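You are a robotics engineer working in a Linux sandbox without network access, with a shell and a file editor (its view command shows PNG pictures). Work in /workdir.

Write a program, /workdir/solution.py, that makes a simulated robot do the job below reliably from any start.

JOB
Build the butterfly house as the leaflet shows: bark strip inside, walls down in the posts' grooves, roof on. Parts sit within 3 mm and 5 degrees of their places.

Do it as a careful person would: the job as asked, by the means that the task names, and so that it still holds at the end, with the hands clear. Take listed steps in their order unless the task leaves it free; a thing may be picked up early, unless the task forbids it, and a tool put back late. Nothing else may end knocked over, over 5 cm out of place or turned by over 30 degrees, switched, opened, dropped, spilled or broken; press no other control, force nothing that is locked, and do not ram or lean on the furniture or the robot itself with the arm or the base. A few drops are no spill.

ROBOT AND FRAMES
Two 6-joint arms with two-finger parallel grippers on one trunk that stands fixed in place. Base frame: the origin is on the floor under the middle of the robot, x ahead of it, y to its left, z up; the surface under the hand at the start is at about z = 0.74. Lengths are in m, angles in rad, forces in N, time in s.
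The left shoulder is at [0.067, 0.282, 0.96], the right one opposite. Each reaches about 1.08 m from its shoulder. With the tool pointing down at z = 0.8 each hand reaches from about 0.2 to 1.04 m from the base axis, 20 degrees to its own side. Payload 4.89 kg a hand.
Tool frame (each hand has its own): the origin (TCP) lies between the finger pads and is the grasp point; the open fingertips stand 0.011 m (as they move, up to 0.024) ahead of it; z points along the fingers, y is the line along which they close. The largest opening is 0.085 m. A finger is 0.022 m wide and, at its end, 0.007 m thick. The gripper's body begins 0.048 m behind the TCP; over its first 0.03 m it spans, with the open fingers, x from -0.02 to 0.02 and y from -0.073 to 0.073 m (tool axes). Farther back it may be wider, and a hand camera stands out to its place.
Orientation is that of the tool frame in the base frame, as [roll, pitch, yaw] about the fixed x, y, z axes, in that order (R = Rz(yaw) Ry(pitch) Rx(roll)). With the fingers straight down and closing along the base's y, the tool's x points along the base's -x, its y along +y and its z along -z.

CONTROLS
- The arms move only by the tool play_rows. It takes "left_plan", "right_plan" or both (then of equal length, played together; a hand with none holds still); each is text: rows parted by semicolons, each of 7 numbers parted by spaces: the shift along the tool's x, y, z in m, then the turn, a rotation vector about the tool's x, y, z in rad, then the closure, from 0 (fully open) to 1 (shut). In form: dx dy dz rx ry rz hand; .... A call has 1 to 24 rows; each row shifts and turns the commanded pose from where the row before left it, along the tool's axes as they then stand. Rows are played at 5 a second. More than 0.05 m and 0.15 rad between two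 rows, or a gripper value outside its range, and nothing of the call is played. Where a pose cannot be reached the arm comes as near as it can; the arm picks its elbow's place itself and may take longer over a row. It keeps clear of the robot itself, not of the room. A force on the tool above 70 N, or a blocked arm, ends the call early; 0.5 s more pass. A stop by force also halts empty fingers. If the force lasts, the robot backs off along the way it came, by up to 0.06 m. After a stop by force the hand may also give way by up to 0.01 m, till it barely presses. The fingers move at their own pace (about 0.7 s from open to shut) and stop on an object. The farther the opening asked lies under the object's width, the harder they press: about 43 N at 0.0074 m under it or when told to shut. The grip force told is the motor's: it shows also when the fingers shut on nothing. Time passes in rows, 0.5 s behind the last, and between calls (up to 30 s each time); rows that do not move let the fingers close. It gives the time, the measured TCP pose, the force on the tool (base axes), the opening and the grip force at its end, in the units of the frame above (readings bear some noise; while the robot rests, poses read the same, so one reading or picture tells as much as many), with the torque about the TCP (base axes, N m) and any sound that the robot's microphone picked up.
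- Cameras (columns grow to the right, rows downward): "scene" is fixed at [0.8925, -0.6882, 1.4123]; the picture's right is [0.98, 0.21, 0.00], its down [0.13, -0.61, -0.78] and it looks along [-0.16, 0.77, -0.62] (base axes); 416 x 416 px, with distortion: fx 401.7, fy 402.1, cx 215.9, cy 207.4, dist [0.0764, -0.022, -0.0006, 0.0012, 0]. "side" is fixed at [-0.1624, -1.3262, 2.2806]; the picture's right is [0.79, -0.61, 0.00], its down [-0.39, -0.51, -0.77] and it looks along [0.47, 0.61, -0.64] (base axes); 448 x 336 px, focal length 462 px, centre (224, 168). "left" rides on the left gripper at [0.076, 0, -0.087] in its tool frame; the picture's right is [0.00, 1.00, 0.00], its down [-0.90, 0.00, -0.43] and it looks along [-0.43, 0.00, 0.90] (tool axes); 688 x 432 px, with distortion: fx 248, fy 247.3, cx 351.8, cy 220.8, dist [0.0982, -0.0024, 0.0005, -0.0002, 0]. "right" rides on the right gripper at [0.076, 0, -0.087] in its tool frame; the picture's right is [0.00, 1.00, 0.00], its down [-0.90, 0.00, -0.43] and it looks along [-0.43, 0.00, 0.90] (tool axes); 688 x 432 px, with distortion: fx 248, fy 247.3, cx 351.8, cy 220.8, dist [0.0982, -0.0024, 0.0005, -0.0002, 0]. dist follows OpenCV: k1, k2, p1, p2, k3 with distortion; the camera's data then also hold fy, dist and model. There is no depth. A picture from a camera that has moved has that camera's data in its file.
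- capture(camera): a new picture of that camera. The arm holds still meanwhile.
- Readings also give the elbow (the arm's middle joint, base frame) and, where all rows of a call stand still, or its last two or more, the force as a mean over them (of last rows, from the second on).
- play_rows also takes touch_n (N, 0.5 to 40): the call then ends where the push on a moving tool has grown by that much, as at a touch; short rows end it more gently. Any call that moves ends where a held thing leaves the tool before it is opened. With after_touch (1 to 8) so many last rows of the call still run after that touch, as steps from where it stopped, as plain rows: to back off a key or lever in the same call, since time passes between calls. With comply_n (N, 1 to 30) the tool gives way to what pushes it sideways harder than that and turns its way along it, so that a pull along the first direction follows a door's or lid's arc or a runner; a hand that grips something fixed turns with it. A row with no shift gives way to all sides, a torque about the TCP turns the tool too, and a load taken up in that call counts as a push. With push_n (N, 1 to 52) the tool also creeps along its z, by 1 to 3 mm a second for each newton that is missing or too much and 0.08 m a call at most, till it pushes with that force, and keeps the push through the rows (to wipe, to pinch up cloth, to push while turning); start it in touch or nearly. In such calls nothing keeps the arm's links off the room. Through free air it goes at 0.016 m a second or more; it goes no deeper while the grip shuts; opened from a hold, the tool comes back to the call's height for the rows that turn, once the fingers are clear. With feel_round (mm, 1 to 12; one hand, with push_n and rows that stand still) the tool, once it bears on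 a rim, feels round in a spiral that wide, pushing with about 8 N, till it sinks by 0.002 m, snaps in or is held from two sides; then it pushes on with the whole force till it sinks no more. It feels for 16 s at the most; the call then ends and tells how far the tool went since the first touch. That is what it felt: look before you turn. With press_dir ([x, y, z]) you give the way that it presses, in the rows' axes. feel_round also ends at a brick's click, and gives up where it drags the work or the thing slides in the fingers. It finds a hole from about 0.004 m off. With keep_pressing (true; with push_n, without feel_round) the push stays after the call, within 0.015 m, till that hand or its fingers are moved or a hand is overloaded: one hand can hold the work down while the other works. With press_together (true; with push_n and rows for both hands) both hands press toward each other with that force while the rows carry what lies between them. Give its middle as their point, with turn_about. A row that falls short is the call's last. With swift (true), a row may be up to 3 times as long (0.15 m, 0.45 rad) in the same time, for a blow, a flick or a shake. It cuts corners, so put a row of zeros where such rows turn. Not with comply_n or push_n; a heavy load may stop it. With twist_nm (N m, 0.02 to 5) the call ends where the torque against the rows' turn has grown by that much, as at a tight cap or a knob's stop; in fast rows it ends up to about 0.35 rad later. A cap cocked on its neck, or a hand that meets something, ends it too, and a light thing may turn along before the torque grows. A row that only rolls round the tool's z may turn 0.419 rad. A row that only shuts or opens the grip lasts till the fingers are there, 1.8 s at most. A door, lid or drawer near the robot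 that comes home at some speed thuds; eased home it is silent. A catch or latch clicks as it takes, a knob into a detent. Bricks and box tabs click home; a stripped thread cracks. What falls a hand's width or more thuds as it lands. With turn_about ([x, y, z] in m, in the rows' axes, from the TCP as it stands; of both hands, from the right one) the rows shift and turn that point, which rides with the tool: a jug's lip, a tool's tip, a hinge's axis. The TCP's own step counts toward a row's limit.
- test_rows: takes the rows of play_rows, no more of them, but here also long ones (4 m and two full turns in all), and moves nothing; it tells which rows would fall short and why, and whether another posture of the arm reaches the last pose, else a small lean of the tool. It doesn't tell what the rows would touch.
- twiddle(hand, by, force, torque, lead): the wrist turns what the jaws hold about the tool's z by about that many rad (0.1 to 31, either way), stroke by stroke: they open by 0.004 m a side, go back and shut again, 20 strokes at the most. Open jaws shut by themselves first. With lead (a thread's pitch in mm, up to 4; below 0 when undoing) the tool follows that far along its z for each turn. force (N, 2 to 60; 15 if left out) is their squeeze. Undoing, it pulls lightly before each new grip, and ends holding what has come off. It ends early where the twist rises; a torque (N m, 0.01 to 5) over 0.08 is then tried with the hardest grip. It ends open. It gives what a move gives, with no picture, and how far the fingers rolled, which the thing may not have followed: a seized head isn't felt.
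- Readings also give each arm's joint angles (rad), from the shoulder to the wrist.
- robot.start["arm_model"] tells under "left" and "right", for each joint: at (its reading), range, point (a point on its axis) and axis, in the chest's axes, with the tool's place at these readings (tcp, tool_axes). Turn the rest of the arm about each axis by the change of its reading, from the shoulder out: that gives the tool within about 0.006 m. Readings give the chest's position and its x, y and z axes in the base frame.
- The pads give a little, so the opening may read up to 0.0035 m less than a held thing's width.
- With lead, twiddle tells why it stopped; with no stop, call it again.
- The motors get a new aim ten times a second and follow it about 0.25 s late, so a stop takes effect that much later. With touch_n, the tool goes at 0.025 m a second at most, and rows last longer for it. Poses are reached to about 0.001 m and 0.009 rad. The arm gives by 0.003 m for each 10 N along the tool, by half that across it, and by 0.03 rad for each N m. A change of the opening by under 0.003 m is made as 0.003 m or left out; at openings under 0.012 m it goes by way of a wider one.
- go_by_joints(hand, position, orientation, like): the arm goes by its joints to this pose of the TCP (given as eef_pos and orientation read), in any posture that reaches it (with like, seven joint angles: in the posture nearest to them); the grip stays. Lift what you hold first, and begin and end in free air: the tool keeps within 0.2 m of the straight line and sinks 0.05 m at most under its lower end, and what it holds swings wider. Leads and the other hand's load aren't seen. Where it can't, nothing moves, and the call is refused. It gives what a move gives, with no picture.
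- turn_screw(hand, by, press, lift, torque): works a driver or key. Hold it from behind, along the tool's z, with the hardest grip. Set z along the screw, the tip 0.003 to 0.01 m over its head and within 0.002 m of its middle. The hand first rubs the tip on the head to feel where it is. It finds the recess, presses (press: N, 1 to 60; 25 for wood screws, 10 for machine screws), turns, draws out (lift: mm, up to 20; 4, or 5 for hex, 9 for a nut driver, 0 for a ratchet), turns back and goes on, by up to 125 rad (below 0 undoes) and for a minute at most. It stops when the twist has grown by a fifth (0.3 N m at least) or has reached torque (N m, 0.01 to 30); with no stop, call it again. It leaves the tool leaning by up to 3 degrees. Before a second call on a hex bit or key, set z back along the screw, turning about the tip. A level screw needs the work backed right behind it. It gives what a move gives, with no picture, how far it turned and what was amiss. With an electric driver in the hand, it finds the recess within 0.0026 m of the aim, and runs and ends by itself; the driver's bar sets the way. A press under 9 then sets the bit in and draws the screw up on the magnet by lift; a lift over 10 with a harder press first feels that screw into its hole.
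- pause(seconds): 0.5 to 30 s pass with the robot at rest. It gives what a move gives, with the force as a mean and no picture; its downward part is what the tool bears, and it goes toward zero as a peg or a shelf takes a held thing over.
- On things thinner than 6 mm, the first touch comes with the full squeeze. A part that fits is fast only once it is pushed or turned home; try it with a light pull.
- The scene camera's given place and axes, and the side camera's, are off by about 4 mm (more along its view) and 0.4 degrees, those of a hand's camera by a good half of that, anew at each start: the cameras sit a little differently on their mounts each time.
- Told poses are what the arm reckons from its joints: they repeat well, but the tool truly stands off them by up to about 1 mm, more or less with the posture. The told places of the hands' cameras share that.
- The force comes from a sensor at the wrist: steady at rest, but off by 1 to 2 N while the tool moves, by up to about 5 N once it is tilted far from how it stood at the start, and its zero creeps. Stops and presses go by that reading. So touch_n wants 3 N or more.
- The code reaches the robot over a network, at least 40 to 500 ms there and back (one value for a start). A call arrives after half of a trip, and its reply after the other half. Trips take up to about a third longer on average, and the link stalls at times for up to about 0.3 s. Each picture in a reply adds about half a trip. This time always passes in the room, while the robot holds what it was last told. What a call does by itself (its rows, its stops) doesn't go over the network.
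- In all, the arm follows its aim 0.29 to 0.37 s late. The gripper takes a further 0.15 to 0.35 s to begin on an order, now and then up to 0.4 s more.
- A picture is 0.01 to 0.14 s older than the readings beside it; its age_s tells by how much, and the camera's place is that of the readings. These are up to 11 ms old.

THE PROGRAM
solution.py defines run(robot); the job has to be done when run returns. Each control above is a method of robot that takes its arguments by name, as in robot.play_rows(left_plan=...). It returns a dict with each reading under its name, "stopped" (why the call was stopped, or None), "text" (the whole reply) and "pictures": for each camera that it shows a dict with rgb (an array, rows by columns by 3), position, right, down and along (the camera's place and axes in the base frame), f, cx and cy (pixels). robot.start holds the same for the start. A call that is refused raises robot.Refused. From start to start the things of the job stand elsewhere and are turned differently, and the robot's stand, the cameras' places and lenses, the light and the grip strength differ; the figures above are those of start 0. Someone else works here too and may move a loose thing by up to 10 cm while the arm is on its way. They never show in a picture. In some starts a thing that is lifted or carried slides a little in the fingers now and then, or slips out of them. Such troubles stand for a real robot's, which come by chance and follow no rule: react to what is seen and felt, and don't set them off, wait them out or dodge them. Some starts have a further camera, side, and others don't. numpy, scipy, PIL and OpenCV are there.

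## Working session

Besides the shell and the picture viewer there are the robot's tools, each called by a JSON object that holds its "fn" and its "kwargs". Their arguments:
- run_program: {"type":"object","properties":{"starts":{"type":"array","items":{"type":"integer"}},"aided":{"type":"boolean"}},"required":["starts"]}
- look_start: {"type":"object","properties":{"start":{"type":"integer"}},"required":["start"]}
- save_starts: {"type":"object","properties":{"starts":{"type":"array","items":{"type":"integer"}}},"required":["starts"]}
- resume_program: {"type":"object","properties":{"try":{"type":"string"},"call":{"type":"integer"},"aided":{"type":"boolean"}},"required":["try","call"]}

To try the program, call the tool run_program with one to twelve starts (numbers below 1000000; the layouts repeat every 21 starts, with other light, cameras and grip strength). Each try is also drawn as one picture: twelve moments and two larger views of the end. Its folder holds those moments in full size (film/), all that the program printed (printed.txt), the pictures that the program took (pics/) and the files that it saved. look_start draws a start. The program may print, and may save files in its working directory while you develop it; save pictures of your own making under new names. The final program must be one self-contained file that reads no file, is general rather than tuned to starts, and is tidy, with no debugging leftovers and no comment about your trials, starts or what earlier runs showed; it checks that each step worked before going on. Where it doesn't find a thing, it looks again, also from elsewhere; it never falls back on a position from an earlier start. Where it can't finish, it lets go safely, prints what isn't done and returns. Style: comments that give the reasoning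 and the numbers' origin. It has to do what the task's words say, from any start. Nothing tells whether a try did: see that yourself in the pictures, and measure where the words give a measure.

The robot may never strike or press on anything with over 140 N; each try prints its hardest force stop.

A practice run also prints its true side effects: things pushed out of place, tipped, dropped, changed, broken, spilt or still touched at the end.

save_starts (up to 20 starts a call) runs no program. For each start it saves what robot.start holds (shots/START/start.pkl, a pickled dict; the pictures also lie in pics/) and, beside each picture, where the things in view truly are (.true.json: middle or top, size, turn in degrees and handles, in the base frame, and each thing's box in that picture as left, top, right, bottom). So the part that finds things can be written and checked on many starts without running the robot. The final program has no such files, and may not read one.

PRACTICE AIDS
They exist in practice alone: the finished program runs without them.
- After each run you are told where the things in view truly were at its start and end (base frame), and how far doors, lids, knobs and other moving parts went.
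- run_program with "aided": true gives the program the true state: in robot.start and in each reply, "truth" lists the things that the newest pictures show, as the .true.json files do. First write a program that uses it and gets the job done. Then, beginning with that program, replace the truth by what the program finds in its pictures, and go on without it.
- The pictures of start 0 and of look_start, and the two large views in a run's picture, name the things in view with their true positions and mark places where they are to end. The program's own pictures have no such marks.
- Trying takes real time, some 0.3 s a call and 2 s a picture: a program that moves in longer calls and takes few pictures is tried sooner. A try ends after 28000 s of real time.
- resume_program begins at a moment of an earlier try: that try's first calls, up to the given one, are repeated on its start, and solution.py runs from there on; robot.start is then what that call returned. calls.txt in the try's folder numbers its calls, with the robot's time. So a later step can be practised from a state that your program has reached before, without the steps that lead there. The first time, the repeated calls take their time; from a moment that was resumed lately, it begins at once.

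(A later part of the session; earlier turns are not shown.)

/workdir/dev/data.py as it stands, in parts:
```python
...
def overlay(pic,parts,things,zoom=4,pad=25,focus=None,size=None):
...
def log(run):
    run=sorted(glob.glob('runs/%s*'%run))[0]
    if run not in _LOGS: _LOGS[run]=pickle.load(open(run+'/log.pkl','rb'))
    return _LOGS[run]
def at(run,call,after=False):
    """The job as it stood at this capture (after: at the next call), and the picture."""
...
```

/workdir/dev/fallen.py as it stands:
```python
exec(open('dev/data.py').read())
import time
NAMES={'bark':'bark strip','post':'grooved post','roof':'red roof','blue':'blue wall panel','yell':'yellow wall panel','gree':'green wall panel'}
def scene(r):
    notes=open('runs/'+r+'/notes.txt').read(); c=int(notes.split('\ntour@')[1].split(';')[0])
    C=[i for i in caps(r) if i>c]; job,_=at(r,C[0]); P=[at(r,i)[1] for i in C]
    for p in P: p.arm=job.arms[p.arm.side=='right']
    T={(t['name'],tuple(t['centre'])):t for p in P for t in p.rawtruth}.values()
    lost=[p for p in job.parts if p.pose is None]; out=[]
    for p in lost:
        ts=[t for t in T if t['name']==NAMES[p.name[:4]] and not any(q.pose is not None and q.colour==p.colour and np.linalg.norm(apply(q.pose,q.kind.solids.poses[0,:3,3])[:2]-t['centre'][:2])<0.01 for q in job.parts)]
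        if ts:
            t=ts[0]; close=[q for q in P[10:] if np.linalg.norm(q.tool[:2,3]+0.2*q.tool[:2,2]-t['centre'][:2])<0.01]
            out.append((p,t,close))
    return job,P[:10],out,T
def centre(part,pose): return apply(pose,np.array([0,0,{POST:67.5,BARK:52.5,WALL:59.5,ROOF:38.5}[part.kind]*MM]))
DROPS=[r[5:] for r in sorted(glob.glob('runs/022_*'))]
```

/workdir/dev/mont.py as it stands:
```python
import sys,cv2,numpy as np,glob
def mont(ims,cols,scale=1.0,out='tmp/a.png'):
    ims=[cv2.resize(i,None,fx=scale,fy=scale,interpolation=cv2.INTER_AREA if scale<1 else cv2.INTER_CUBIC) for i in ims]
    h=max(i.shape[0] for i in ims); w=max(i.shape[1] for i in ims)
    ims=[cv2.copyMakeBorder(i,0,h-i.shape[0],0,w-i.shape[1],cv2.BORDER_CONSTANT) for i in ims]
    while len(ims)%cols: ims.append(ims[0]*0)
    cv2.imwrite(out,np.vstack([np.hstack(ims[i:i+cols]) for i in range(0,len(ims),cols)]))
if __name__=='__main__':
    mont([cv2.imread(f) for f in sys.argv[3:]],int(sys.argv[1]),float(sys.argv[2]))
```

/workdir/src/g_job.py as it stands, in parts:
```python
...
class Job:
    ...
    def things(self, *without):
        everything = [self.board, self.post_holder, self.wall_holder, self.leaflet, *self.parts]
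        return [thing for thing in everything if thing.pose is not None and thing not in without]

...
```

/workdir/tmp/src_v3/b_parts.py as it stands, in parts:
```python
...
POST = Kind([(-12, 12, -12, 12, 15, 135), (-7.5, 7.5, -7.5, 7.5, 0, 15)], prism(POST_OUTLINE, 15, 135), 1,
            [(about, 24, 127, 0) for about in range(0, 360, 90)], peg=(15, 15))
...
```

```bash
cd /workdir && cat dev/data.py | head -80; cat dev/rec.py; cat dev/drops.py; for s in 20 22; do echo == $s; ls runs/031_start$s; tail -c 1200 runs/031_start$s/printed.txt; echo; tail -c 1200 runs/031_start$s/notes.txt; done
```

```text
import sys,glob,pickle,os; sys.path.insert(0,'dev')
from mont import mont
exec(''.join(open(f).read() for f in sorted(glob.glob('src/[a-z]_*.py'))))
KINDS={'bark strip':(BARK,'brown'),'cedar floor board':(BOARD,'orange'),'grooved post':(POST,'white'),'post holder':(POST_HOLDER,'tan'),'wall holder':(WALL_HOLDER,'tan'),'red roof':(ROOF,'red')}
def part_of(t):
    n=t['name']
    if 'panel' in n: k,c=WALL,n.split()[0]
    elif n in KINDS: k,c=KINDS[n]
    else: return None
    return Part(n,k,c,place=shift(t['centre'][0],t['centre'][1],t['foot_top_z'][0])@turn(z=t['yaw']*DEG))
class FakeRobot:
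    Refused=KeyError
    def __init__(s,start): s.start=start
def load(run):
    L=pickle.load(open(run+'/log.pkl','rb')); R=FakeRobot(L[0][2]); A={s:Arm(R,s) for s in('left','right')}; pics=[]; TR={}
    for i,(name,kw,r) in enumerate(L):
        for t in r.get('truth',[]): TR[(t['name'],tuple(t['centre']))]=t
        if name=='capture':
            p=Picture(r['pictures'][kw['camera']],A[kw['camera']],Boxes.joined([a.hand() for a in A.values()])); p.raw=r['pictures'][kw['camera']]['rgb']; p.truth=[q for q in map(part_of,r.get('truth',[])) if q]; p.rawtruth=r.get('truth',[]); p.call=i; pics.append(p)
        elif 'left_eef_pos' in r:
            for a in A.values(): a._read(r)
    return A,pics,[p for p in map(part_of,TR.values()) if p]
RUNS=sorted(glob.glob('runs/01[34]_*'))
np.set_printoptions(suppress=True,precision=2,linewidth=170)
def overlay(pic,parts,things,zoom=4,pad=25,focus=None,size=None):
    trs=[Trace(pic,p,Boxes.joined([t.boxes() for t in things if t is not p]),4) for p in parts]
    px=np.concatenate([t.pixels for t in trs[:focus]]) 
    if not len(px): px=np.array([[344,216.]])
    lo=np.maximum(px.min(0)-pad,0).astype(int); hi=np.minimum(px.max(0)+pad,pic.size).astype(int)
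    if size: zoom=size/max(hi-lo)
    im=cv2.resize(pic.raw[lo[1]:hi[1],lo[0]:hi[0],::-1],None,fx=zoom,fy=zoom,interpolation=cv2.INTER_CUBIC)
    for t in trs:
        off,v=matches(t.offsets,t.strengths,np.zeros(len(t.points)),1.0)
        for p,w in zip(t.pixels,v):
            cv2.circle(im,tuple((((p-lo+0.5)*zoom-0.5)*16).astype(int).tolist()),20,(0,255,0) if w>0.4 else (255,0,255),-1,cv2.LINE_AA,4)
    return im
def err(p,P,turns=None):
    T=[t for t in P if t.kind is p.kind and t.colour==p.colour]
    if not T: return np.zeros(3)
    t=min(T,key=lambda t:np.linalg.norm(t.pose[:2,3]-p.pose[:2,3])); m=360/(turns or len(p.kind.turns))
    return np.r_[(p.pose[:2,3]-t.pose[:2,3])*1000,(untwist(inv(t.pose)@p.pose)[5]/DEG+m/2)%m-m/2]


_LOGS={}
def log(run):
    run=sorted(glob.glob('runs/%s*'%run))[0]
    if run not in _LOGS: _LOGS[run]=pickle.load(open(run+'/log.pkl','rb'))
    return _LOGS[run]
def at(run,call,after=False):
    """The job as it stood at this capture (after: at the next call), and the picture."""
    L=log(run); job=Job(FakeRobot(L[0][2])); n,kw,r=L[call]
    last=next(L[i][2] for i in range(call,-1,-1) if 'left_eef_pos' in L[i][2])
    st=L[min(call+after,len(L)-1)][2].get('state')
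    for a in job.arms: a._read(last)
    if st:
        ALL={t.name:t for t in [job.board,job.post_holder,job.wall_holder,job.leaflet,*job.parts]}
        if 'v' in st:
            for k,(p,b) in st['poses'].items(): ALL[k].place,ALL[k].base=p,ALL.get(b)
        else:
            for t in ALL.values(): t.pose=None
            for k,(p,s) in st['poses'].items():
                if s is None: ALL[k].pose=p
                else: ALL[k].base,ALL[k].place=job.board,s
        job.calibrated=True
        for a in job.arms:
            a.mount,held,g,a.aim=st['arms'][a.side]; a.part=ALL.get(held); a.grip=g and Grip(*g)
    p=None
    if n=='capture':
        arm=job.arms[kw['camera']=='right']; p=Picture(r['pictures'][kw['camera']],arm,Boxes.joined([a.hand() for a in job.arms])); p.tool=arm.pose; p.raw=r['pictures'][kw['camera']]['rgb']; p.rawtruth=r.get('truth',[]); p.call=call
    return job,p
def caps(run): return [i for i,l in enumerate(log(run)) if l[0]=='capture']

# ---- development recorder
import pickle as _pickle, time as _time
JOB = None
def _state():
    if JOB is None or not hasattr(JOB, 'parts'): return None
    return dict(v=2, poses={t.name: (t.place, t.base and t.base.name) for t in [JOB.board, JOB.post_holder, JOB.wall_holder, JOB.leaflet, *JOB.parts]},
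                arms={a.side: (a.mount, a.part and a.part.name, a.grip and (a.grip.pose, a.grip.width, 0, a.grip.on_top), a.aim) for a in JOB.arms})
class _Rec:
    def __init__(s, robot):
        s._r = robot; s.start = robot.start; s.Refused = robot.Refused; s.log = [('start', {}, robot.start)]
    def __getattr__(s, name):
        f = getattr(s._r, name)
        def call(**kw):
            st = _state(); r = f(**kw); s.log.append((name, kw, dict(r, state=st)))
            return r
        return call
_run, _init = run, Job.__init__
def _init2(self, robot):
    global JOB
    JOB = self; _init(self, robot)
Job.__init__ = _init2
REC = None
def run(robot):
    global REC
    REC = _Rec(robot); t0 = _time.process_time()
    try: _run(REC)
    finally:
        print('calls', len(REC.log), 'pictures', sum(n == 'capture' for n, _, _ in REC.log), 'cpu %.0f' % (_time.process_time() - t0))
        _pickle.dump(REC.log, open('log.pkl', 'wb'))
def NOTE(text):
    with open('notes.txt', 'a') as f: f.write(text + ('@%d' % (len(REC.log) - 1) if text[0] == '\n' else '') + '; ')
DROP = None   # development only: (arm, rows) -> row at which to open the jaws, or None
def _play(self, **kw):
    st = _state(); hit = False
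    if DROP and JOB and 'touch_n' not in kw:
        for arm in JOB.arms:
            key = arm.side + '_plan'
            if key in kw and getattr(arm, 'part', None):
                rows = [r.split() for r in kw[key].split(';')]
                i = DROP(arm, rows) if len(rows) > 7 else None
                if i is not None:
                    rows = rows[:i + 3][:22]; hit = True
                    for r in rows[i:]: r[6] = '%.3f' % max(0, 1 - arm.grip.opening / OPEN)
                    rows += [['0'] * 6 + [rows[-1][6]], ['0'] * 6 + ['1']]
                    kw[key] = '; '.join(' '.join(r) for r in rows); NOTE('DROP %s' % arm.part.name)
    r = self._r.play_rows(**kw)
    if hit: r = dict(r, stopped='the held thing left the tool')
    self.log.append(('play_rows', kw, dict(r, state=st)))
    return r
_Rec.play_rows = _play
_rnd = None; _todo = None; _put = Job.put
def _put2(self, part, plan):
    global DROP, _rnd, _todo
    if _rnd is None:
        _rnd = np.random.default_rng(int(abs(REC.start['left_eef_pos'][0]) * 1e4))
        _todo = WHICH(self, _rnd)
    def hook(arm, rows):
        global DROP
        DROP = None; _todo.remove(part)
        return int(_rnd.integers(0, len(rows) - 4))
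    DROP = hook if part in _todo else None
    try: return _put(self, part, plan)
    finally: DROP = None
Job.put = _put2
WHICH = lambda job, r: [job.bark, job.posts[r.integers(4)], *[job.walls[i] for i in r.permutation(4)[:2]]] + [job.roof] * int(r.random() < 0.4)
== 20
notes.txt
pics
printed.txt
solution.py
Setback: the bark strip slipped out of the left hand.
Setback: the post 2 slipped out of the left hand.
Setback: the blue wall slipped out of the right hand.

0.4 0.3 0.1]; floor b 0.76 [2.5 2.7 -0.1 0.0 0.0 -0.4]; post 2 0.80 [0.7 -0.0 -0.2 0.0 -0.2 0.7]; 
post 3 left cost 0.6 w 24 z [-0.5   0.   -0.87] [1. 1.]@212; post ho 0.81 [0.2 -0.2 -0.2 0.0 0.0 0.1]; w 0.8; held 0.39 [0.3 -0.0 -0.1 0.0 0.3 -0.0]; floor b 0.62 [0.3 -1.0 -0.1 0.0 0.0 0.2]; touch 1 err -0.3 F 0.6; slide 1 h -8.6 F [-0.2  0.3  0.2]; home 1 0.0 F [0.4 1.2 1. ]; floor b 0.67 [2.9 -3.2 0.1 0.0 0.0 0.4]; post 3 0.56 [-0.1 -0.2 -0.1 -0.1 -0.4 -0.7]; 
post 4 left cost 0.3 w 24 z [ 0.26  0.   -0.97] [-1. -1.]@233; post ho 0.78 [0.5 -0.3 0.6 0.0 0.0 -0.0]; w 1.0; held 0.33 [-0.2 -0.5 0.2 0.2 -0.1 0.1]; floor b 0.50 [-1.1 0.7 0.1 0.0 0.0 -0.2]; touch 1 err 0.1 F 0.7; slide 1 h -8.9 F [0.4 1.3 0. ]; home 1 0.4 F [0.9 0.8 0.6]; floor b 0.61 [-2.1 -3.4 0.3 0.0 0.0 0.5]; post 4 0.76 [0.1 -0.1 0.1 -0.1 0.0 0.3]; 
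blue wall right cost 0.0 w 6 z [ 0.26  0.   -0.97] [1. 0.]@252; blue wa 0.86 [-0.6 -0.6 -0.1 -0.1 0.0 -0.2]; w 0.7; DROP blue wall; 
TROUBLE the blue wall slipped out of the right hand@263; 
survey@266; floor b 0.65 [0.0 -0.2 -0.6 0.0 0.0 0.0]; wall ho 0.72 [0.0 0.1 -0.1 0.0 0.0 0.0]; post ho 0.73 [-0.6 0.3 -0.2 0.0 0.0 0.0]; missing roof; 
stray blue wall guesses 0@291; == 22
notes.txt
pics
printed.txt
solution.py
Setback: the bark strip slipped out of the right hand.
Setback: the bark strip is not to be seen.
Setback: the post 4 slipped out of the right hand.

.4 F [ 2.   0.2 -0.8]; floor b 0.67 [2.0 -2.5 -0.5 0.0 0.0 0.2]; post 3 0.51 [-0.0 -0.1 0.2 -0.0 0.1 -0.5]; 
post 4 right cost 0.8 w 24 z [ 0.64  0.   -0.77] [-1. -1.]@196; post ho 0.63 [1.1 -0.2 0.0 0.0 0.0 -0.1]; w 0.1; DROP post 4; 
TROUBLE the post 4 slipped out of the right hand@208; 
survey@211; floor b 0.69 [0.5 -0.6 0.4 0.0 0.0 0.1]; wall ho 0.77 [-0.1 -0.1 0.3 0.0 0.0 0.1]; post ho 0.81 [-0.7 0.7 0.0 0.0 0.0 0.1]; 
stray post 4 guesses 0@238; 1.26/0.43 1.27/0.17 1.11/0.07 1.12/0.34 1.21/0.04 1.27/0.29 1.13/0.22 1.10/-0.02; loose 0.63 at [1.02  0.209 0.752] up [-0.13  0.99  0.  ]; 
post 4 left cost 1.1 w 45 z [-0.91  0.41 -0.  ] drag [0.6   0.92  0.382 0.752]@251; 
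survey@261; floor b 0.63 [-0.2 0.2 0.1 0.0 0.0 0.0]; wall ho 0.78 [0.1 -0.4 -0.1 0.0 0.0 -0.0]; post ho 0.78 [0.3 -0.4 0.1 0.0 0.0 -0.0]; 
stray post 4 guesses 1@285; 1.40/0.54 1.40/0.22 1.27/0.13 1.32/0.44 1.39/-0.01 1.41/0.27 1.29/0.23 1.27/-0.06; loose 0.70 at [0.926 0.38  0.752] up [-0.66  0.75  0.  ]; 
post 4 left cost 4.1 w 24 z [-1.  0. -0.] passed@295; 
post 4 right cost 0.5 w 24 z [-0.   -0.26 -0.97] [-1. -1.]@295; post 4 0.72 [-0.0 -0.2 -0.1 -0.0 0.1 -0.2]; w 0.2; held 0.55 [0.6 0.3 1.0 -0.0 0.0 -0.2]; 
```

```bash
cd /workdir && for s in 15 17 20 21 22 24 25 26 29 30; do ls -l --time-style=full-iso runs/031_start$s/notes.txt | awk '{print $5,$7,$9}'; done; ls runs/031_start20/pics | tail -3; ls runs/031_start22/pics | tail -3; free -m; df -h /workdir | tail -1; du -sh runs
```

```text
6499 09:56:25.733388652 runs/031_start15/notes.txt
8952 10:15:26.045436749 runs/031_start17/notes.txt
3553 09:33:12.769329899 runs/031_start20/notes.txt
7143 09:57:17.485390835 runs/031_start21/notes.txt
3700 09:33:35.201330846 runs/031_start22/notes.txt
7457 10:00:54.789400001 runs/031_start24/notes.txt
6556 09:57:35.317391587 runs/031_start25/notes.txt
9038 10:12:28.129429245 runs/031_start26/notes.txt
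9761 10:15:24.997436705 runs/031_start29/notes.txt
8670 10:04:53.349410063 runs/031_start30/notes.txt
343_right.png
346_right.json
346_right.png
343_left.png
352_left.json
352_left.png
               total        used        free      shared  buff/cache   available
Mem:            3984         307        3751          13          98        3676
Swap:              0           0           0
/dev/vda        252G  6.9G   75G   9% /
5.4G	runs
```

```bash
cd /workdir && cat runs/031_start17/notes.txt | tail -n 45 | cut -c1-600
```

```text
post 2 left cost 5.5 w 24 z [0.97 0.   0.26] passed@200; 
post 2 right cost 1.0 w 24 z [-0.   -0.57 -0.82] [-1. -1.]@200; post 2 0.67 [0.0 -0.1 -0.2 -0.2 -0.1 -0.0]; w 1.3; held 0.50 [-0.3 -0.5 -0.4 0.2 -0.1 0.3]; post 2 0.48 [-0.2 -0.7 0.6 -0.2 -0.0 -0.3]; held 0.43 [0.6 0.3 0.4 -0.2 0.3 0.1]; floor b 0.63 [1.5 -0.0 0.5 0.0 0.0 0.8]; touch 1 err -0.5 F 1.2; slide 1 h -7.6 F [ 1.4 -0.3 -0.3]; home 1 0.1 F [ 0.1  0.9 -0.3]; floor b 0.64 [-2.9 1.6 -0.5 0.0 0.0 -0.8]; post 2 0.66 [-0.3 -0.0 -0.4 0.3 0.0 0.9]; 
post 4 left cost 0.2 w 24 z [ 0.17  0.   -0.98] [-1. -1.]@237; post ho 0.80 [-0.6 -0.2 0.0 0.0 0.0 0.0]; w 0.6; held 0.64 [-1.1 -0.6 -0.6 -0.3 -0.1 -0.2]; floor b 0.65 [-1.3 0.5 0.6 0.0 0.0 -0.1]; touch 1 err -0.1 F -0.1; slide 1 h -8.3 F [0.2 0.4 0.1]; home 1 0.1 F [ 0.2 -0.1  0.8]; floor b 0.67 [-1.5 -2.4 -0.2 0.0 0.0 0.3]; post 4 0.85 [0.0 0.1 -0.2 0.1 0.1 -0.4]; 
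blue wall right cost 0.0 w 6 z [ 0.26  0.   -0.97] [1. 0.]@258; blue wa 0.89 [0.4 0.5 0.1 0.2 -0.1 -0.2]; w 0.8; DROP blue wall; 
TROUBLE the blue wall slipped out of the right hand@268; 
survey@271; floor b 0.68 [0.7 -0.4 -0.3 0.0 0.0 0.0]; wall ho 0.74 [0.4 0.3 0.3 0.0 0.0 -0.1]; post ho 0.74 [0.4 0.3 -0.2 0.0 0.0 -0.0]; 
stray blue wall guesses 0@296; 1.59/0.00 1.61/-0.00; loose 0.80 at [ 0.858 -0.44   0.809] up [ 0.04 -1.   -0.  ]; 
blue wall right cost 1.6 w 6 z [-0.64  0.   -0.77] [1. 0.]@309; blue wa 0.85 [-0.7 -0.2 0.1 -0.1 0.3 -0.0]; w 1.0; held 0.77 [0.8 0.3 1.2 -0.1 -0.2 -0.1]; floor b 0.61 [0.7 -0.3 -0.5 0.0 0.0 0.1]; peck -3.0 -0.2 h -17.4; home 1 -0.1 F [-0.1  0.6 -0.6]; floor b 0.56 [-0.2 -0.0 -0.2 0.0 0.0 -0.1]; blue wa 0.87 [-0.0 0.1 0.1 -0.1 -0.0 0.1]; 
green wall 1 right cost 0.7 w 6 z [ 0.26  0.   -0.97] [1. 0.]@331; green w 0.75 [0.6 0.5 0.1 0.3 -0.0 -0.3]; w 0.2; held 0.81 [0.5 -0.8 0.4 -0.0 0.2 0.0]; floor b 0.72 [-0.0 -0.1 0.4 0.0 0.0 0.1]; peck -3.4 -0.0 h -8.6; peck 1.0 0.4 h -18.5; home 1 0.5 F [0.2 0.1 1.1]; floor b 0.72 [-0.2 -0.2 0.3 0.0 0.0 0.0]; green w 0.82 [-0.0 0.0 -0.0 -0.1 0.0 0.1]; 
green wall 2 right cost 1.1 w 6 z [ 0.57  0.   -0.82] [1. 0.]@354; green w 0.79 [-1.0 0.1 -0.1 0.3 0.1 -0.1]; w 0.2; DROP green wall 2; 
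TROUBLE the green wall 2 slipped out of the right hand@363; 
survey@366; floor b 0.64 [-0.2 0.5 -0.1 0.0 0.0 -0.1]; wall ho 0.76 [-0.0 -0.2 -0.1 0.0 0.0 -0.0]; post ho 0.78 [-0.1 -0.2 -0.0 0.0 0.0 0.0]; 
stray green wall 2 guesses 0@390; 1.44/-0.19 1.42/0.20; loose 0.71 at [ 0.712 -0.447  0.768] up [-0.63 -0.74 -0.25]; 
green wall 2 right cost 6.1 w 79 z [0. 1. 0.] passed@405; 
green wall 2 left cost 1.6 w 6 z [ 0.57  0.   -0.82] [1. 0.]@405; green w 0.82 [-0.4 0.1 -0.2 0.0 0.1 0.0]; w 1.0; held 0.80 [-1.2 -0.4 0.8 -0.3 -0.2 -0.2]; green w 0.83 [0.6 0.0 0.8 -0.1 -0.2 -0.2]; held 0.78 [-0.7 -0.6 -1.0 0.0 0.0 0.1]; floor b 0.73 [-0.4 -0.0 0.4 0.0 0.0 0.0]; peck -3.6 0.4 h -8.6; peck 0.5 -0.6 h -17.6; home 1 0.2 F [ 0.6 -0.7  2.1]; floor b 0.74 [-0.2 0.1 -0.1 0.0 0.0 0.0]; green w 0.77 [-0.0 0.1 -0.3 -0.2 0.0 0.2]; 
yellow wall right cost 0.0 w 6 z [ 0.26  0.   -0.97] [-1.  0.]@441; yellow  0.78 [-0.2 -0.4 -0.0 -0.1 -0.0 -0.2]; w 1.0; held 0.75 [0.2 0.3 -0.1 -0.1 -0.2 -0.1]; floor b 0.77 [0.9 -0.4 -0.1 0.0 0.0 0.0]; peck 3.8 -0.0 h -7.8; peck -1.5 -0.5 h -8.6; peck -1.6 1.1 h -8.8; peck -2.5 -0.8 h -9.0; peck -4.3 -0.6 h -17.9; home 1 31.6 F [-0.1 -0.6 -0.1]; again; held 0.44 [0.1 -0.1 0.3 0.1 0.1 0.3]; floor b 0.10 [1.1 2.6 -0.2 0.0 0.0 0.2]; 
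TROUBLE the house is not where it was@468; 
survey@468; floor b 0.12 [1.9 2.2 -1.2 0.0 0.0 2.4]; floor board 0.14; 
TROUBLE the floor board is not to be seen@480; 
survey@480; floor b 0.14 [1.8 2.6 -0.6 0.0 0.0 -4.9]; floor board 0.14; 
TROUBLE the floor board is not to be seen@492; 
survey@492; floor b 0.14 [4.4 7.0 0.3 0.0 0.0 6.3]; floor board 0.39; 
yellow wall right cost 0.5 w 6 z [ 0.25  0.   -0.97] [-1.  0.]@504; held 0.79 [0.2 0.0 -0.2 -0.2 -0.4 -0.2]; floor b 0.75 [0.3 -0.4 -0.1 0.0 0.0 0.1]; peck 2.9 0.2 h -7.8; peck -0.6 -0.7 h -8.2; peck -2.9 1.6 h -8.6; peck -2.4 -0.7 h -8.3; peck -3.6 -0.4 h -8.5; again; held 0.77 [-0.2 0.0 0.1 0.0 0.0 -0.0]; floor b 0.69 [0.1 -0.1 -0.0 0.0 0.0 -0.1]; peck 3.1 -0.5 h -7.7; peck -0.3 -0.0 h -8.1; peck -3.2 1.5 h -8.1; peck -1.9 -1.4 h -8.2; peck -3.3 0.1 h -8.8; again; held 0.79 [0.3 0.1 0.1 0.0 -0.3 0.0]; floor b 0.73 [-0.1 -0.1 0.2 0.0 0.0 0.1]; peck 2.8 0.0 h -8.5; peck -1.2 -0.5 h -8.9; peck 
TROUBLE the yellow wall does not go in@559; 
survey@559; floor b 0.08 [-2.8 3.3 -0.9 0.0 0.0 -0.4]; floor board 0.31; 
yellow wall right cost 1.0 w 6 z [ 0.24 -0.   -0.97] [-1.  0.]@571; held 0.79 [0.5 -0.5 0.1 0.1 -0.6 -0.0]; floor b 0.30 [-0.6 0.6 0.5 0.0 0.0 0.1]; 
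TROUBLE the house is not where it was@575; 
survey@575; floor b 0.45 [0.2 0.7 0.7 0.0 0.0 0.1]; floor board 0.16; 
TROUBLE the floor board is not to be seen@587; 
survey@587; floor b 0.38 [-0.2 0.4 0.2 0.0 0.0 0.0]; floor board 0.18; 
TROUBLE the floor board is not to be seen@599; 
survey@599; floor b 0.43 [0.3 0.2 0.7 0.0 0.0 0.0]; floor board 0.28; 
yellow wall right cost 1.3 w 6 z [ 0.23 -0.   -0.97] [1. 0.]@610; held 0.76 [0.1 0.3 0.1 -0.0 0.1 0.1]; floor b 0.26 [-0.7 0.8 0.9 0.0 0.0 0.1]; 
TROUBLE the house is not where it was@614; 
survey@614; floor b 0.45 [0.1 0.9 0.9 0.0 0.0 -0.0]; floor board 0.33; 
yellow wall right cost 0.9 w 6 z [ 0.23 -0.   -0.97] [1. 0.]@626; held 0.84 [0.3 -0.2 -0.0 0.0 0.1 0.1]; floor b 0.46 [0.4 -0.3 0.7 0.0 0.0 0.0]; peck -1.6 -0.3 h -14.3; peck 0.8 -0.6 h -18.2; home 1 5.1 F [-0.5  0.2  0.2]; again; held 0.78 [-0.2 0.2 -0.0 -0.0 -0.1 -0.0]; floor b 0.34 [0.6 -0.2 0.2 0.0 0.0 0.1]; peck -2.2 0.0 h -18.2; home 1 4.9 F [0.4 1.  1.1]; again; held 0.80 [0.2 -0.1 -0.1 -0.0 0.0 0.0]; floor b 0.32 [0.1 0.4 0.3 0.0 0.0 -0.0]; 
TROUBLE the house is not where it was@648; 
survey@648; floor b 0.36 [-0.4 0.6 -1.1 0.0 0.0 -0.7]; floor board 0.15; 
TROUBLE the floor board is not to be seen@660; 
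survey@660; floor b 0.35 [-1.2 0.4 -0.3 0.0 0.0 -0.4]; floor board 0.15; 
TROUBLE the floor board is not to be seen@671; 
survey@671; floor b 0.38 [-0.7 0.6 -1.0 0.0 0.0 -0.4]; floor board 0.16; 
TROUBLE the floor board is not to be seen@683; 
survey@683; floor b 0.32 [-1.1 0.6 -0.6 0.0 0.0 -0.7]; floor board 0.15; 
TROUBLE the floor board is not to be seen@695; held 0.81 [-0.2 -0.7 -0.1 0.1 -0.2 -0.3]; yellow  0.04 [2.2 4.7 0.2 0.4 -0.0 -6.2]; 
```

```bash
cd /workdir && cat > tmp/u1.py <<'E'
exec(open('dev/data.py').read())
L=log('031_start17')
for i in list(range(446,470))+list(range(504,512)):
    n,kw,r=L[i]
    s=''
    if n=='play_rows':
        k=[k for k in kw if k.endswith('plan')][0]; side=k.split('_')[0]
        s='%s rows %d %s pos %s F %s T %s stop %s'%(side,kw[k].count(';')+1,{a:b for a,b in kw.items() if a!=k},np.round(r[side+'_eef_pos'],4),r[side+'_wrist_force'],r[side+'_wrist_torque'],r['stopped'])
        if 'sound' in r['text'].lower() or 'thud' in r['text'].lower(): s+=' SOUND '+r['text'][-200:]
    print(i,n,r.get('t'),s)
    if n=='capture':
        for t in r.get('truth',[]):
            if 'board' in t['name'] or 'panel' in t['name'] or 'post' in t['name']: print('    ',t['name'],t['centre'],t['yaw'])
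E
python tmp/u1.py
```

```text
446 play_rows 1373.1 right rows 9 {'touch_n': 12} pos [ 0.74 -0.29  0.87] F [0.2, 0.9, 0.6] T [-0.1, 0.01, 0.01] stop None
447 play_rows 1375.0 right rows 3 {} pos [ 0.74 -0.29  0.87] F [0.1, 0.9, 0.4] T [-0.1, 0.01, 0.0] stop None
448 play_rows 1376.9 right rows 2 {} pos [ 0.74 -0.29  0.87] F [0.6, 1.1, 0.6] T [-0.12, 0.06, 0.02] stop None
449 play_rows 1379.5 right rows 3 {'touch_n': 20} pos [ 0.74 -0.29  0.9 ] F [0.2, 0.8, -0.6] T [-0.08, 0.0, 0.0] stop None
450 play_rows 1381.5 right rows 3 {} pos [ 0.74 -0.29  0.9 ] F [0.2, 0.8, -0.6] T [-0.08, 0.02, -0.01] stop None
451 play_rows 1386.2 right rows 17 {} pos [ 0.85 -0.03  1.02] F [-0.2, 0.3, -0.6] T [-0.01, -0.02, 0.0] stop None
452 capture None 
     cedar floor board [0.81, 0.001, 0.75] 67.0
     grooved post [0.834, -0.058, 0.812] 67.0
     grooved post [0.869, 0.025, 0.812] 67.0
     grooved post [0.751, -0.023, 0.812] -22.0
     grooved post [0.786, 0.06, 0.812] -113.0
     yellow wall panel [0.849, -0.023, 0.959] -113.0
     green wall panel [0.827, 0.043, 0.819] -23.0
     green wall panel [0.792, -0.041, 0.819] 157.0
     blue wall panel [0.768, 0.018, 0.819] 68.0
     post holder [0.954, 0.26, 0.755] -99.0
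453 play_rows 1389.9 right rows 2 {'touch_n': 12} pos [ 0.85 -0.03  1.01] F [-0.2, 1.1, -0.1] T [-0.14, -0.04, -0.02] stop None
454 play_rows 1391.7 right rows 3 {} pos [ 0.85 -0.03  1.01] F [0.0, 0.3, -0.8] T [0.0, 0.0, -0.01] stop None
455 play_rows 1395.5 right rows 21 {'touch_n': 3.5} pos [ 0.85 -0.03  0.99] F [0.2, 0.3, 1.0] T [-0.04, 0.02, 0.01] stop stopped in row 13 (right hand): the force on the tool changed by as much as was asked; the commanded pose now lies on the row's line, as far along as the tool got
456 play_rows 1397.3 right rows 3 {} pos [ 0.85 -0.03  1.  ] F [-0.1, 1.2, -0.6] T [-0.08, -0.03, -0.03] stop None
457 play_rows 1399.4 right rows 11 {'touch_n': 3.5} pos [ 0.85 -0.03  0.99] F [0.2, 0.3, 0.3] T [0.02, 0.01, 0.0] stop stopped in row 5 (right hand): the force on the tool changed by as much as was asked; the commanded pose now lies on the row's line, as far along as the tool got
458 play_rows 1401.2 right rows 3 {} pos [ 0.84 -0.03  0.99] F [0.1, 0.4, -1.0] T [0.02, -0.01, 0.0] stop None
459 play_rows 1403.4 right rows 10 {'touch_n': 3.5} pos [ 0.84 -0.03  0.99] F [-0.2, 0.3, -0.2] T [0.01, -0.04, -0.01] stop stopped in row 5 (right hand): the force on the tool changed by as much as was asked; the commanded pose now lies on the row's line, as far along as the tool got
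460 play_rows 1405.3 right rows 3 {} pos [ 0.84 -0.03  0.99] F [0.0, 0.4, -0.8] T [0.01, 0.0, -0.01] stop None
461 play_rows 1407.4 right rows 10 {'touch_n': 3.5} pos [ 0.84 -0.03  0.99] F [0.5, 0.5, 0.7] T [-0.01, 0.04, 0.0] stop stopped in row 5 (right hand): the force on the tool changed by as much as was asked; the commanded pose now lies on the row's line, as far along as the tool got
462 play_rows 1409.2 right rows 3 {} pos [ 0.84 -0.03  0.99] F [0.4, 0.9, -0.3] T [-0.09, 0.04, 0.0] stop None
463 play_rows 1412.5 right rows 10 {'touch_n': 3.5} pos [ 0.84 -0.03  0.98] F [-0.1, 0.1, -0.4] T [0.04, 0.0, 0.0] stop None
464 play_rows 1415.3 right rows 8 {'touch_n': 8} pos [ 0.85 -0.02  0.98] F [-0.2, -0.1, -0.5] T [-0.03, 0.0, 0.0] stop None
465 play_rows 1419.7 right rows 20 {'touch_n': 8} pos [ 0.85 -0.02  0.91] F [-0.6, 0.5, -2.7] T [-0.05, -0.04, 0.04] stop stopped in row 16 (right hand): the force on the tool changed by as much as was asked; the commanded pose now lies on the row's line, as far along as the tool got
466 play_rows 1422.4 right rows 24 {'touch_n': 6} pos [ 0.85 -0.02  0.91] F [-0.1, -0.6, -0.1] T [0.08, -0.04, 0.03] stop stopped in row 7 (right hand): the force on the tool changed by as much as was asked; the commanded pose now lies on the row's line, as far along as the tool got
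467 play_rows 1425.0 right rows 7 {} pos [ 0.85 -0.02  1.01] F [0.1, 0.5, -5.0] T [-0.1, -0.17, -0.01] stop None
468 capture None 
     cedar floor board [0.813, 0.002, 0.853] 67.0
     grooved post [0.835, -0.059, 0.917] 67.0
     grooved post [0.873, 0.033, 0.917] 67.0
     grooved post [0.753, -0.023, 0.915] -23.0
     grooved post [0.789, 0.066, 0.915] -113.0
     yellow wall panel [0.853, -0.017, 0.955] -113.0
     green wall panel [0.831, 0.05, 0.923] -22.0
     green wall panel [0.794, -0.041, 0.923] 157.0
     blue wall panel [0.77, 0.02, 0.922] 68.0
     post holder [0.954, 0.26, 0.755] -99.0
469 play_rows 1431.4 right rows 18 {} pos [ 0.75 -0.45  1.08] F [0.3, 0.9, -0.1] T [-0.11, 0.05, -0.02] stop None SOUND 491, 1.3571]
right joints allow a turn about the tool's z of: [2.967, -2.967]
chest position: [0.0002, -0.0001, 0.96]
chest axes: [[1.0, -0.0001, 0.0], [0.0001, 1.0, 0.0], [0.0, 0.0, 1.0]]
heard: thud
504 capture None 
     cedar floor board [0.821, -0.027, 0.75] 62.0
     grooved post [0.84, -0.088, 0.812] 62.0
     grooved post [0.882, -0.009, 0.812] 62.0
     grooved post [0.76, -0.046, 0.812] -28.0
     grooved post [0.802, 0.034, 0.812] -118.0
     yellow wall panel [0.746, -0.449, 1.021] 163.0
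     green wall panel [0.842, 0.013, 0.819] -28.0
     green wall panel [0.8, -0.067, 0.819] 152.0
     blue wall panel [0.781, -0.007, 0.819] 62.0
     post holder [0.954, 0.26, 0.755] -99.0
505 play_rows 1570.9 left rows 21 {} pos [0.45 0.55 1.08] F [0.2, 0.1, -0.1] T [0.0, 0.05, 0.01] stop None
506 play_rows 1575.5 right rows 16 {} pos [ 0.85 -0.06  1.02] F [0.6, 0.3, -0.5] T [-0.01, 0.09, 0.03] stop None
507 capture None 
     cedar floor board [0.821, -0.027, 0.75] 62.0
     grooved post [0.84, -0.088, 0.812] 62.0
     grooved post [0.882, -0.009, 0.812] 62.0
     grooved post [0.76, -0.046, 0.812] -28.0
     grooved post [0.802, 0.034, 0.812] -118.0
     yellow wall panel [0.858, -0.054, 0.959] -118.0
     green wall panel [0.842, 0.013, 0.819] -28.0
     green wall panel [0.8, -0.067, 0.819] 152.0
     blue wall panel [0.781, -0.007, 0.819] 62.0
     post holder [0.954, 0.26, 0.755] -99.0
508 play_rows 1579.2 right rows 2 {'touch_n': 12} pos [ 0.86 -0.06  1.01] F [0.1, 0.7, -0.1] T [-0.08, 0.02, -0.01] stop None
509 play_rows 1581.0 right rows 3 {} pos [ 0.85 -0.06  1.01] F [-0.2, 0.7, -0.1] T [-0.08, -0.01, -0.03] stop None
510 play_rows 1585.2 right rows 20 {'touch_n': 3.5} pos [ 0.85 -0.06  0.99] F [-0.2, 0.4, 0.2] T [-0.03, -0.05, -0.01] stop stopped in row 15 (right hand): the force on the tool changed by as much as was asked; the commanded pose now lies on the row's line, as far along as the tool got
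511 play_rows 1587.0 right rows 3 {} pos [ 0.85 -0.06  1.  ] F [0.5, 0.6, -0.4] T [-0.05, 0.08, 0.01] stop None
```

```bash
cd /workdir && cat > tmp/u2.py <<'E'
exec(open('dev/data.py').read())
ims=[]
for c in (452,468,507):
    job,p=at('031_start17',c,True)
    ims.append(cv2.resize(p.raw[100:400,150:550,::-1],None,fx=2,fy=2,interpolation=cv2.INTER_CUBIC))
job,p=at('031_start17',452,True)
ims.append(cv2.resize(overlay(p,[q for q in job.parts if q.kind is POST],job.things()),(800,600)))
mont(ims,2,1,'tmp/a.png')
E
python tmp/u2.py
```

```text
(no output)
```

View /workdir/tmp/a.png

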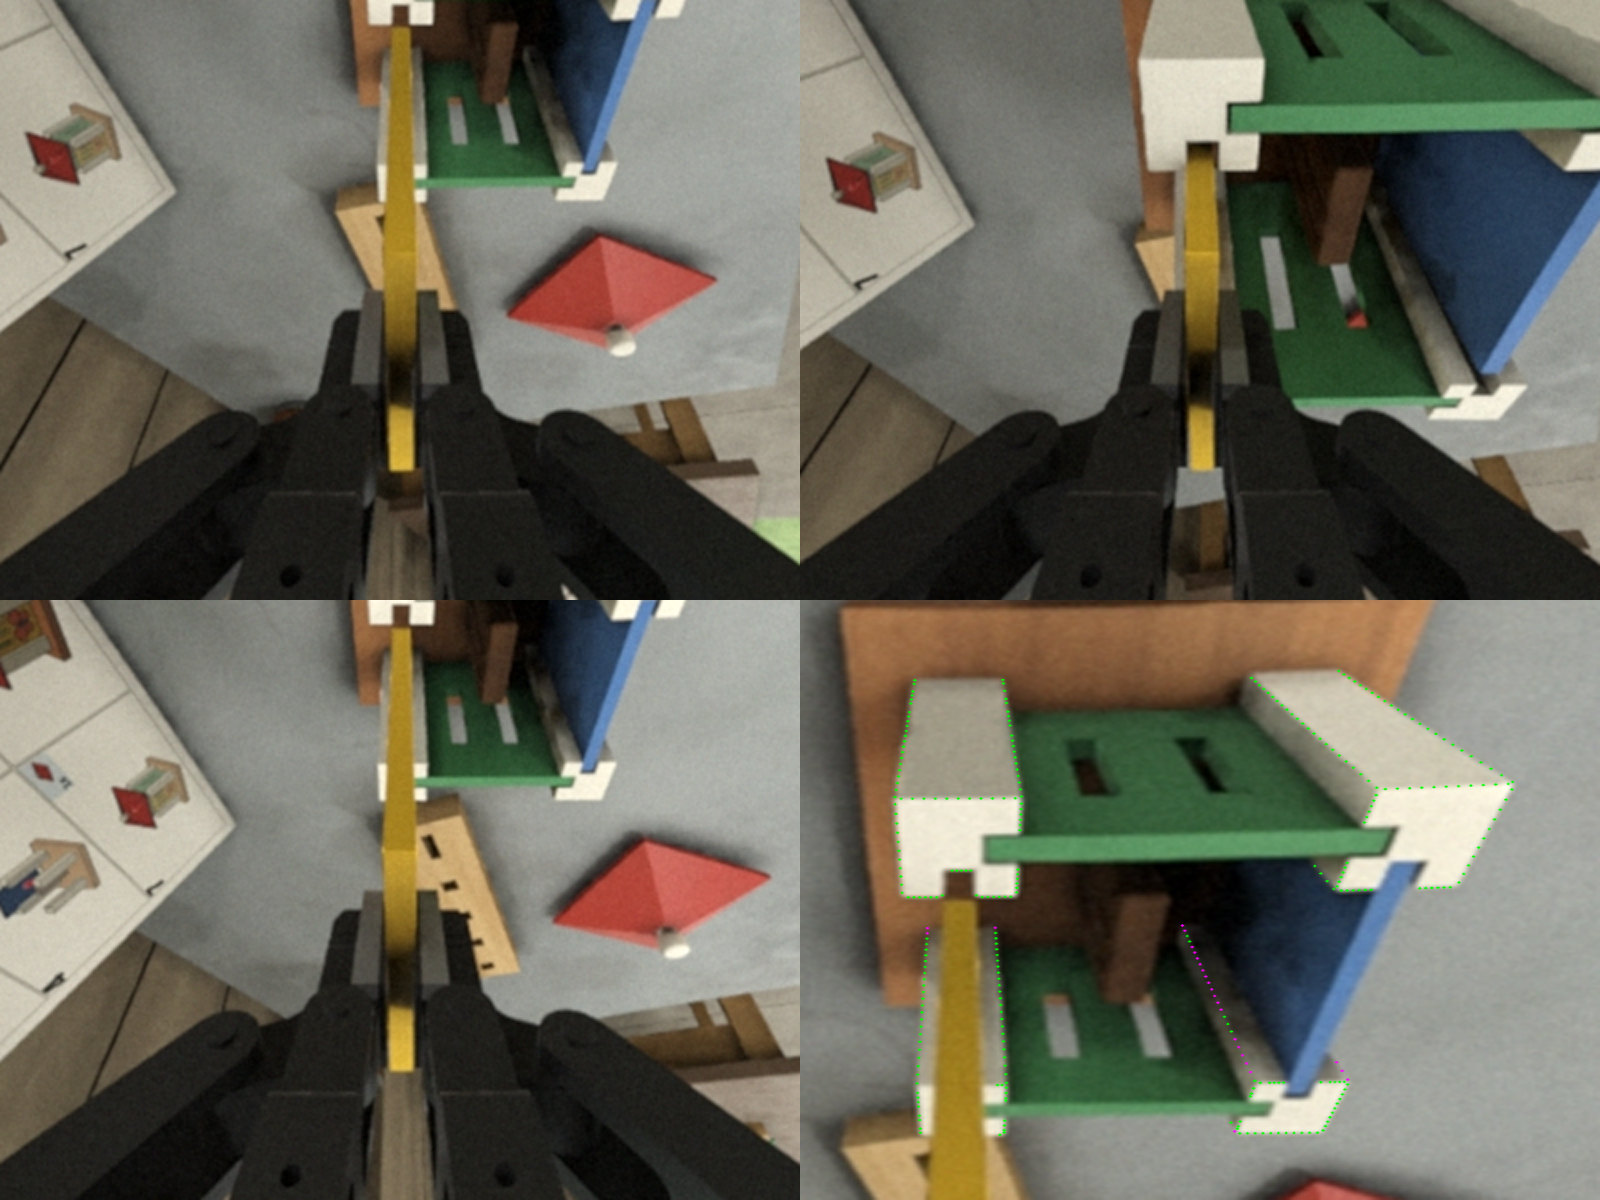

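```bash
cd /workdir && cat runs/031_start17/notes.txt | head -n 18 | cut -c1-700; cat dev/cases.py
```

```text
survey@0; roof 0.70; floor board 0.64; wall holder 0.51; post holder 0.52; bark s 0.73; blue w 0.72; green  0.72; green  0.71; yellow 0.75; leafle 0.56; 
bark strip left cost 0.0 w 12 z [ 0.26  0.   -0.97] [-1. -1.]@27; bark st 0.71 [0.3 0.2 -0.3 -0.1 -0.2 -0.2]; w 0.2; DROP bark strip; 
TROUBLE the bark strip slipped out of the left hand@37; 
survey@40; floor b 0.73 [0.3 0.0 0.2 0.0 0.0 0.1]; wall ho 0.78 [0.2 0.2 0.3 0.0 0.0 -0.0]; post ho 0.73 [-0.1 -0.2 0.4 0.0 0.0 -0.0]; 
stray bark strip guesses 0@63; 1.47/0.21 1.22/-0.18; loose 0.73 at [0.646 0.145 0.746] up [-1.   -0.05 -0.  ]; 
bark strip right cost 4.6 w 40 z [ 0. -1.  0.] passed@74; 
bark strip left cost 0.3 w 12 z [ 0.09  0.   -1.  ] [1. 1.]@74; bark st 0.71 [0.3 -0.2 1.6 0.1 -0.1 -0.0]; w 0.4; held 0.66 [0.8 0.4 1.5 -0.1 -0.1 -0.1]; bark st 0.68 [0.0 0.9 -0.8 0.3 -0.4 -0.4]; held 0.62 [0.7 0.2 0.3 -0.0 0.1 0.4]; floor b 0.87 [-0.6 0.5 0.3 0.0 0.0 -0.1]; touch 1 err -1.5 F -0.6; slide 1 h -8.8 F [-0.4  0.7 -0.2]; home 1 0.1 F [ 0.3  0.7 -0.2]; floor b 0.81 [-2.1 -2.3 -0.1 0.0 0.0 0.6]; bark st 0.66 [0.1 -0.0 -2.4 -0.1 0.3 0.0]; 
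post 1 left cost 0.7 w 24 z [-0.   -0.42 -0.91] [-1. -1.]@111; post ho 0.76 [-0.3 -0.2 -0.1 0.0 0.0 -0.0]; w 0.5; held 0.70 [-0.4 -0.5 -0.2 -0.4 0.1 -0.1]; floor b 0.74 [-0.4 -0.7 0.4 0.0 0.0 -0.0]; touch 1 err -0.3 F 0.7; slide 1 h -7.6 F [ 0.1 -1.2  0.9]; home 1 -0.1 F [0.5 0.  0.8]; floor b 0.67 [2.6 2.6 -0.1 0.0 0.0 -0.2]; post 1 0.77 [0.0 0.0 -0.5 0.2 0.1 -0.2]; 
post 3 left cost 0.4 w 24 z [-0.   -0.17 -0.98] [-1. -1.]@130; post ho 0.77 [-0.0 0.2 0.1 0.0 0.0 -0.0]; w 0.0; held 0.64 [-1.3 -0.5 -0.2 -0.1 0.1 0.0]; floor b 0.74 [-0.1 0.5 -0.2 0.0 0.0 -0.0]; touch 1 err 0.4 F 0.4; slide 1 h -7.6 F [-0.1 -0.4 -0.4]; home 1 0.2 F [-0.1 -0.8  0.2]; floor b 0.74 [2.6 -3.0 -0.2 0.0 0.0 0.3]; post 3 0.83 [0.2 -0.1 0.0 0.0 -0.1 0.0]; 
post 2 left cost 0.0 w 24 z [-0.34  0.   -0.94] [-1. -1.]@149; post ho 0.79 [0.1 -0.2 0.1 0.0 0.0 0.0]; w 0.7; DROP post 2; 
TROUBLE the post 2 slipped out of the left hand@159; 
survey@162; floor b 0.70 [0.8 -0.1 -0.2 0.0 0.0 0.0]; wall ho 0.68 [-0.4 -0.2 -0.1 0.0 0.0 0.1]; post ho 0.68 [0.5 0.4 -0.4 0.0 0.0 -0.0]; 
stray post 2 guesses 0@186; 1.14/-0.11 1.12/-0.10 1.29/0.15 1.33/0.12 1.12/-0.19 1.12/-0.19 1.30/0.03 1.24/0.00; loose 0.67 at [0.929 0.054 0.752] up [ 0.52 -0.85 -0.  ]; 
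post 2 left cost 5.5 w 24 z [0.97 0.   0.26] passed@200; 
post 2 right cost 1.0 w 24 z [-0.   -0.57 -0.82] [-1. -1.]@200; post 2 0.67 [0.0 -0.1 -0.2 -0.2 -0.1 -0.0]; w 1.3; held 0.50 [-0.3 -0.5 -0.4 0.2 -0.1 0.3]; post 2 0.48 [-0.2 -0.7 0.6 -0.2 -0.0 -0.3]; held 0.43 [0.6 0.3 0.4 -0.2 0.3 0.1]; floor b 0.63 [1.5 -0.0 0.5 0.0 0.0 0.8]; touch 1 err -0.5 F 1.2; slide 1 h -7.6 F [ 1.4 -0.3 -0.3]; home 1 0.1 F [ 0.1  0.9 -0.3]; floor b 0.64 [-2.9 1.6 -0.5 0.0 0.0 -0.8]; post 2 0.66 [-0.3 -0.0 -0.4 0.3 0.0 0.9]; 
post 4 left cost 0.2 w 24 z [ 0.17  0.   -0.98] [-1. -1.]@237; post ho 0.80 [-0.6 -0.2 0.0 0.0 0.0 0.0]; w 0.6; held 0.64 [-1.1 -0.6 -0.6 -0.3 -0.1 -0.2]; floor b 0.65 [-1.3 0.5 0.6 0.0 0.0 -0.1]; touch 1 err -0.1 F -0.1; slide 1 h -8.3 F [0.2 0.4 0.1]; home 1 0.1 F [ 0.2 -0.1  0.8]; floor b 0.67 [-1.5 -2.4 -0.2 0.0 0.0 0.3]; post 4 0.85 [0.0 0.1 -0.2 0.1 0.1 -0.4]; 
blue wall right cost 0.0 w 6 z [ 0.26  0.   -0.97] [1. 0.]@258; blue wa 0.89 [0.4 0.5 0.1 0.2 -0.1 -0.2]; w 0.8; DROP blue wall; 
exec(open('dev/fallen.py').read())
NOTE=lambda t:None
def cases():
    for r,poses,names in pickle.load(open('tmp/fallen0.pkl','rb'))+pickle.load(open('tmp/fallen1.pkl','rb')):
        for name in names:
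            job=Job(FakeRobot(log(r)[0][2])); ALL={t.name:t for t in [job.board,job.post_holder,job.wall_holder,job.leaflet,*job.parts]}
            for k,(p,b) in poses.items(): ALL[k].place,ALL[k].base=p,ALL.get(b)
            for n in names:
                if n!=name: ALL[n].pose=None
            part=ALL[name]
            for step in job.steps:
                if part in step: break
                for q in step:
                    if q.base is not job.board: q.place=job.free_seats(q)[0]; q.base=job.board
            if part is job.bark:
                for q in job.posts:
                    if q.base is job.board: q.pose=None
            yield r[9:],job,part
BGR=dict(white=(255,255,255),tan=(120,170,200),orange=(60,130,230),brown=(30,50,90),red=(40,40,200),yellow=(40,220,240),green=(60,170,60),blue=(220,120,50))
def top(job,part,extra=(),R=0.25,px=380):
    im=np.full((px,px,3),130,np.uint8); c=part.middle()
    f=lambda p:np.c_[px/2-(p[:,1]-c[1])*px/2/R,px/2-(p[:,0]-c[0])*px/2/R]
    items=[(t.boxes(),BGR[t.colour] if t is not job.leaflet else (200,200,200),t is part) for t in job.things()]+[(b,None,False) for b in extra]
    S=np.array(list(itertools.product((-1,1),repeat=3)))
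    for B,col,hi in sorted(items,key=lambda i:(i[1] is None,i[0].bounds()[1][:,2].max() if i[1]!=(200,200,200) else 0)):
        for P,h in zip(B.poses,B.halves):
            H=cv2.convexHull(f(apply(P,S*h)).astype(np.int32))
            if col: cv2.fillConvexPoly(im,H,col)
            cv2.polylines(im,[H],True,(255,0,255) if hi or not col else (0,0,0),2 if hi else 1)
    return im
```

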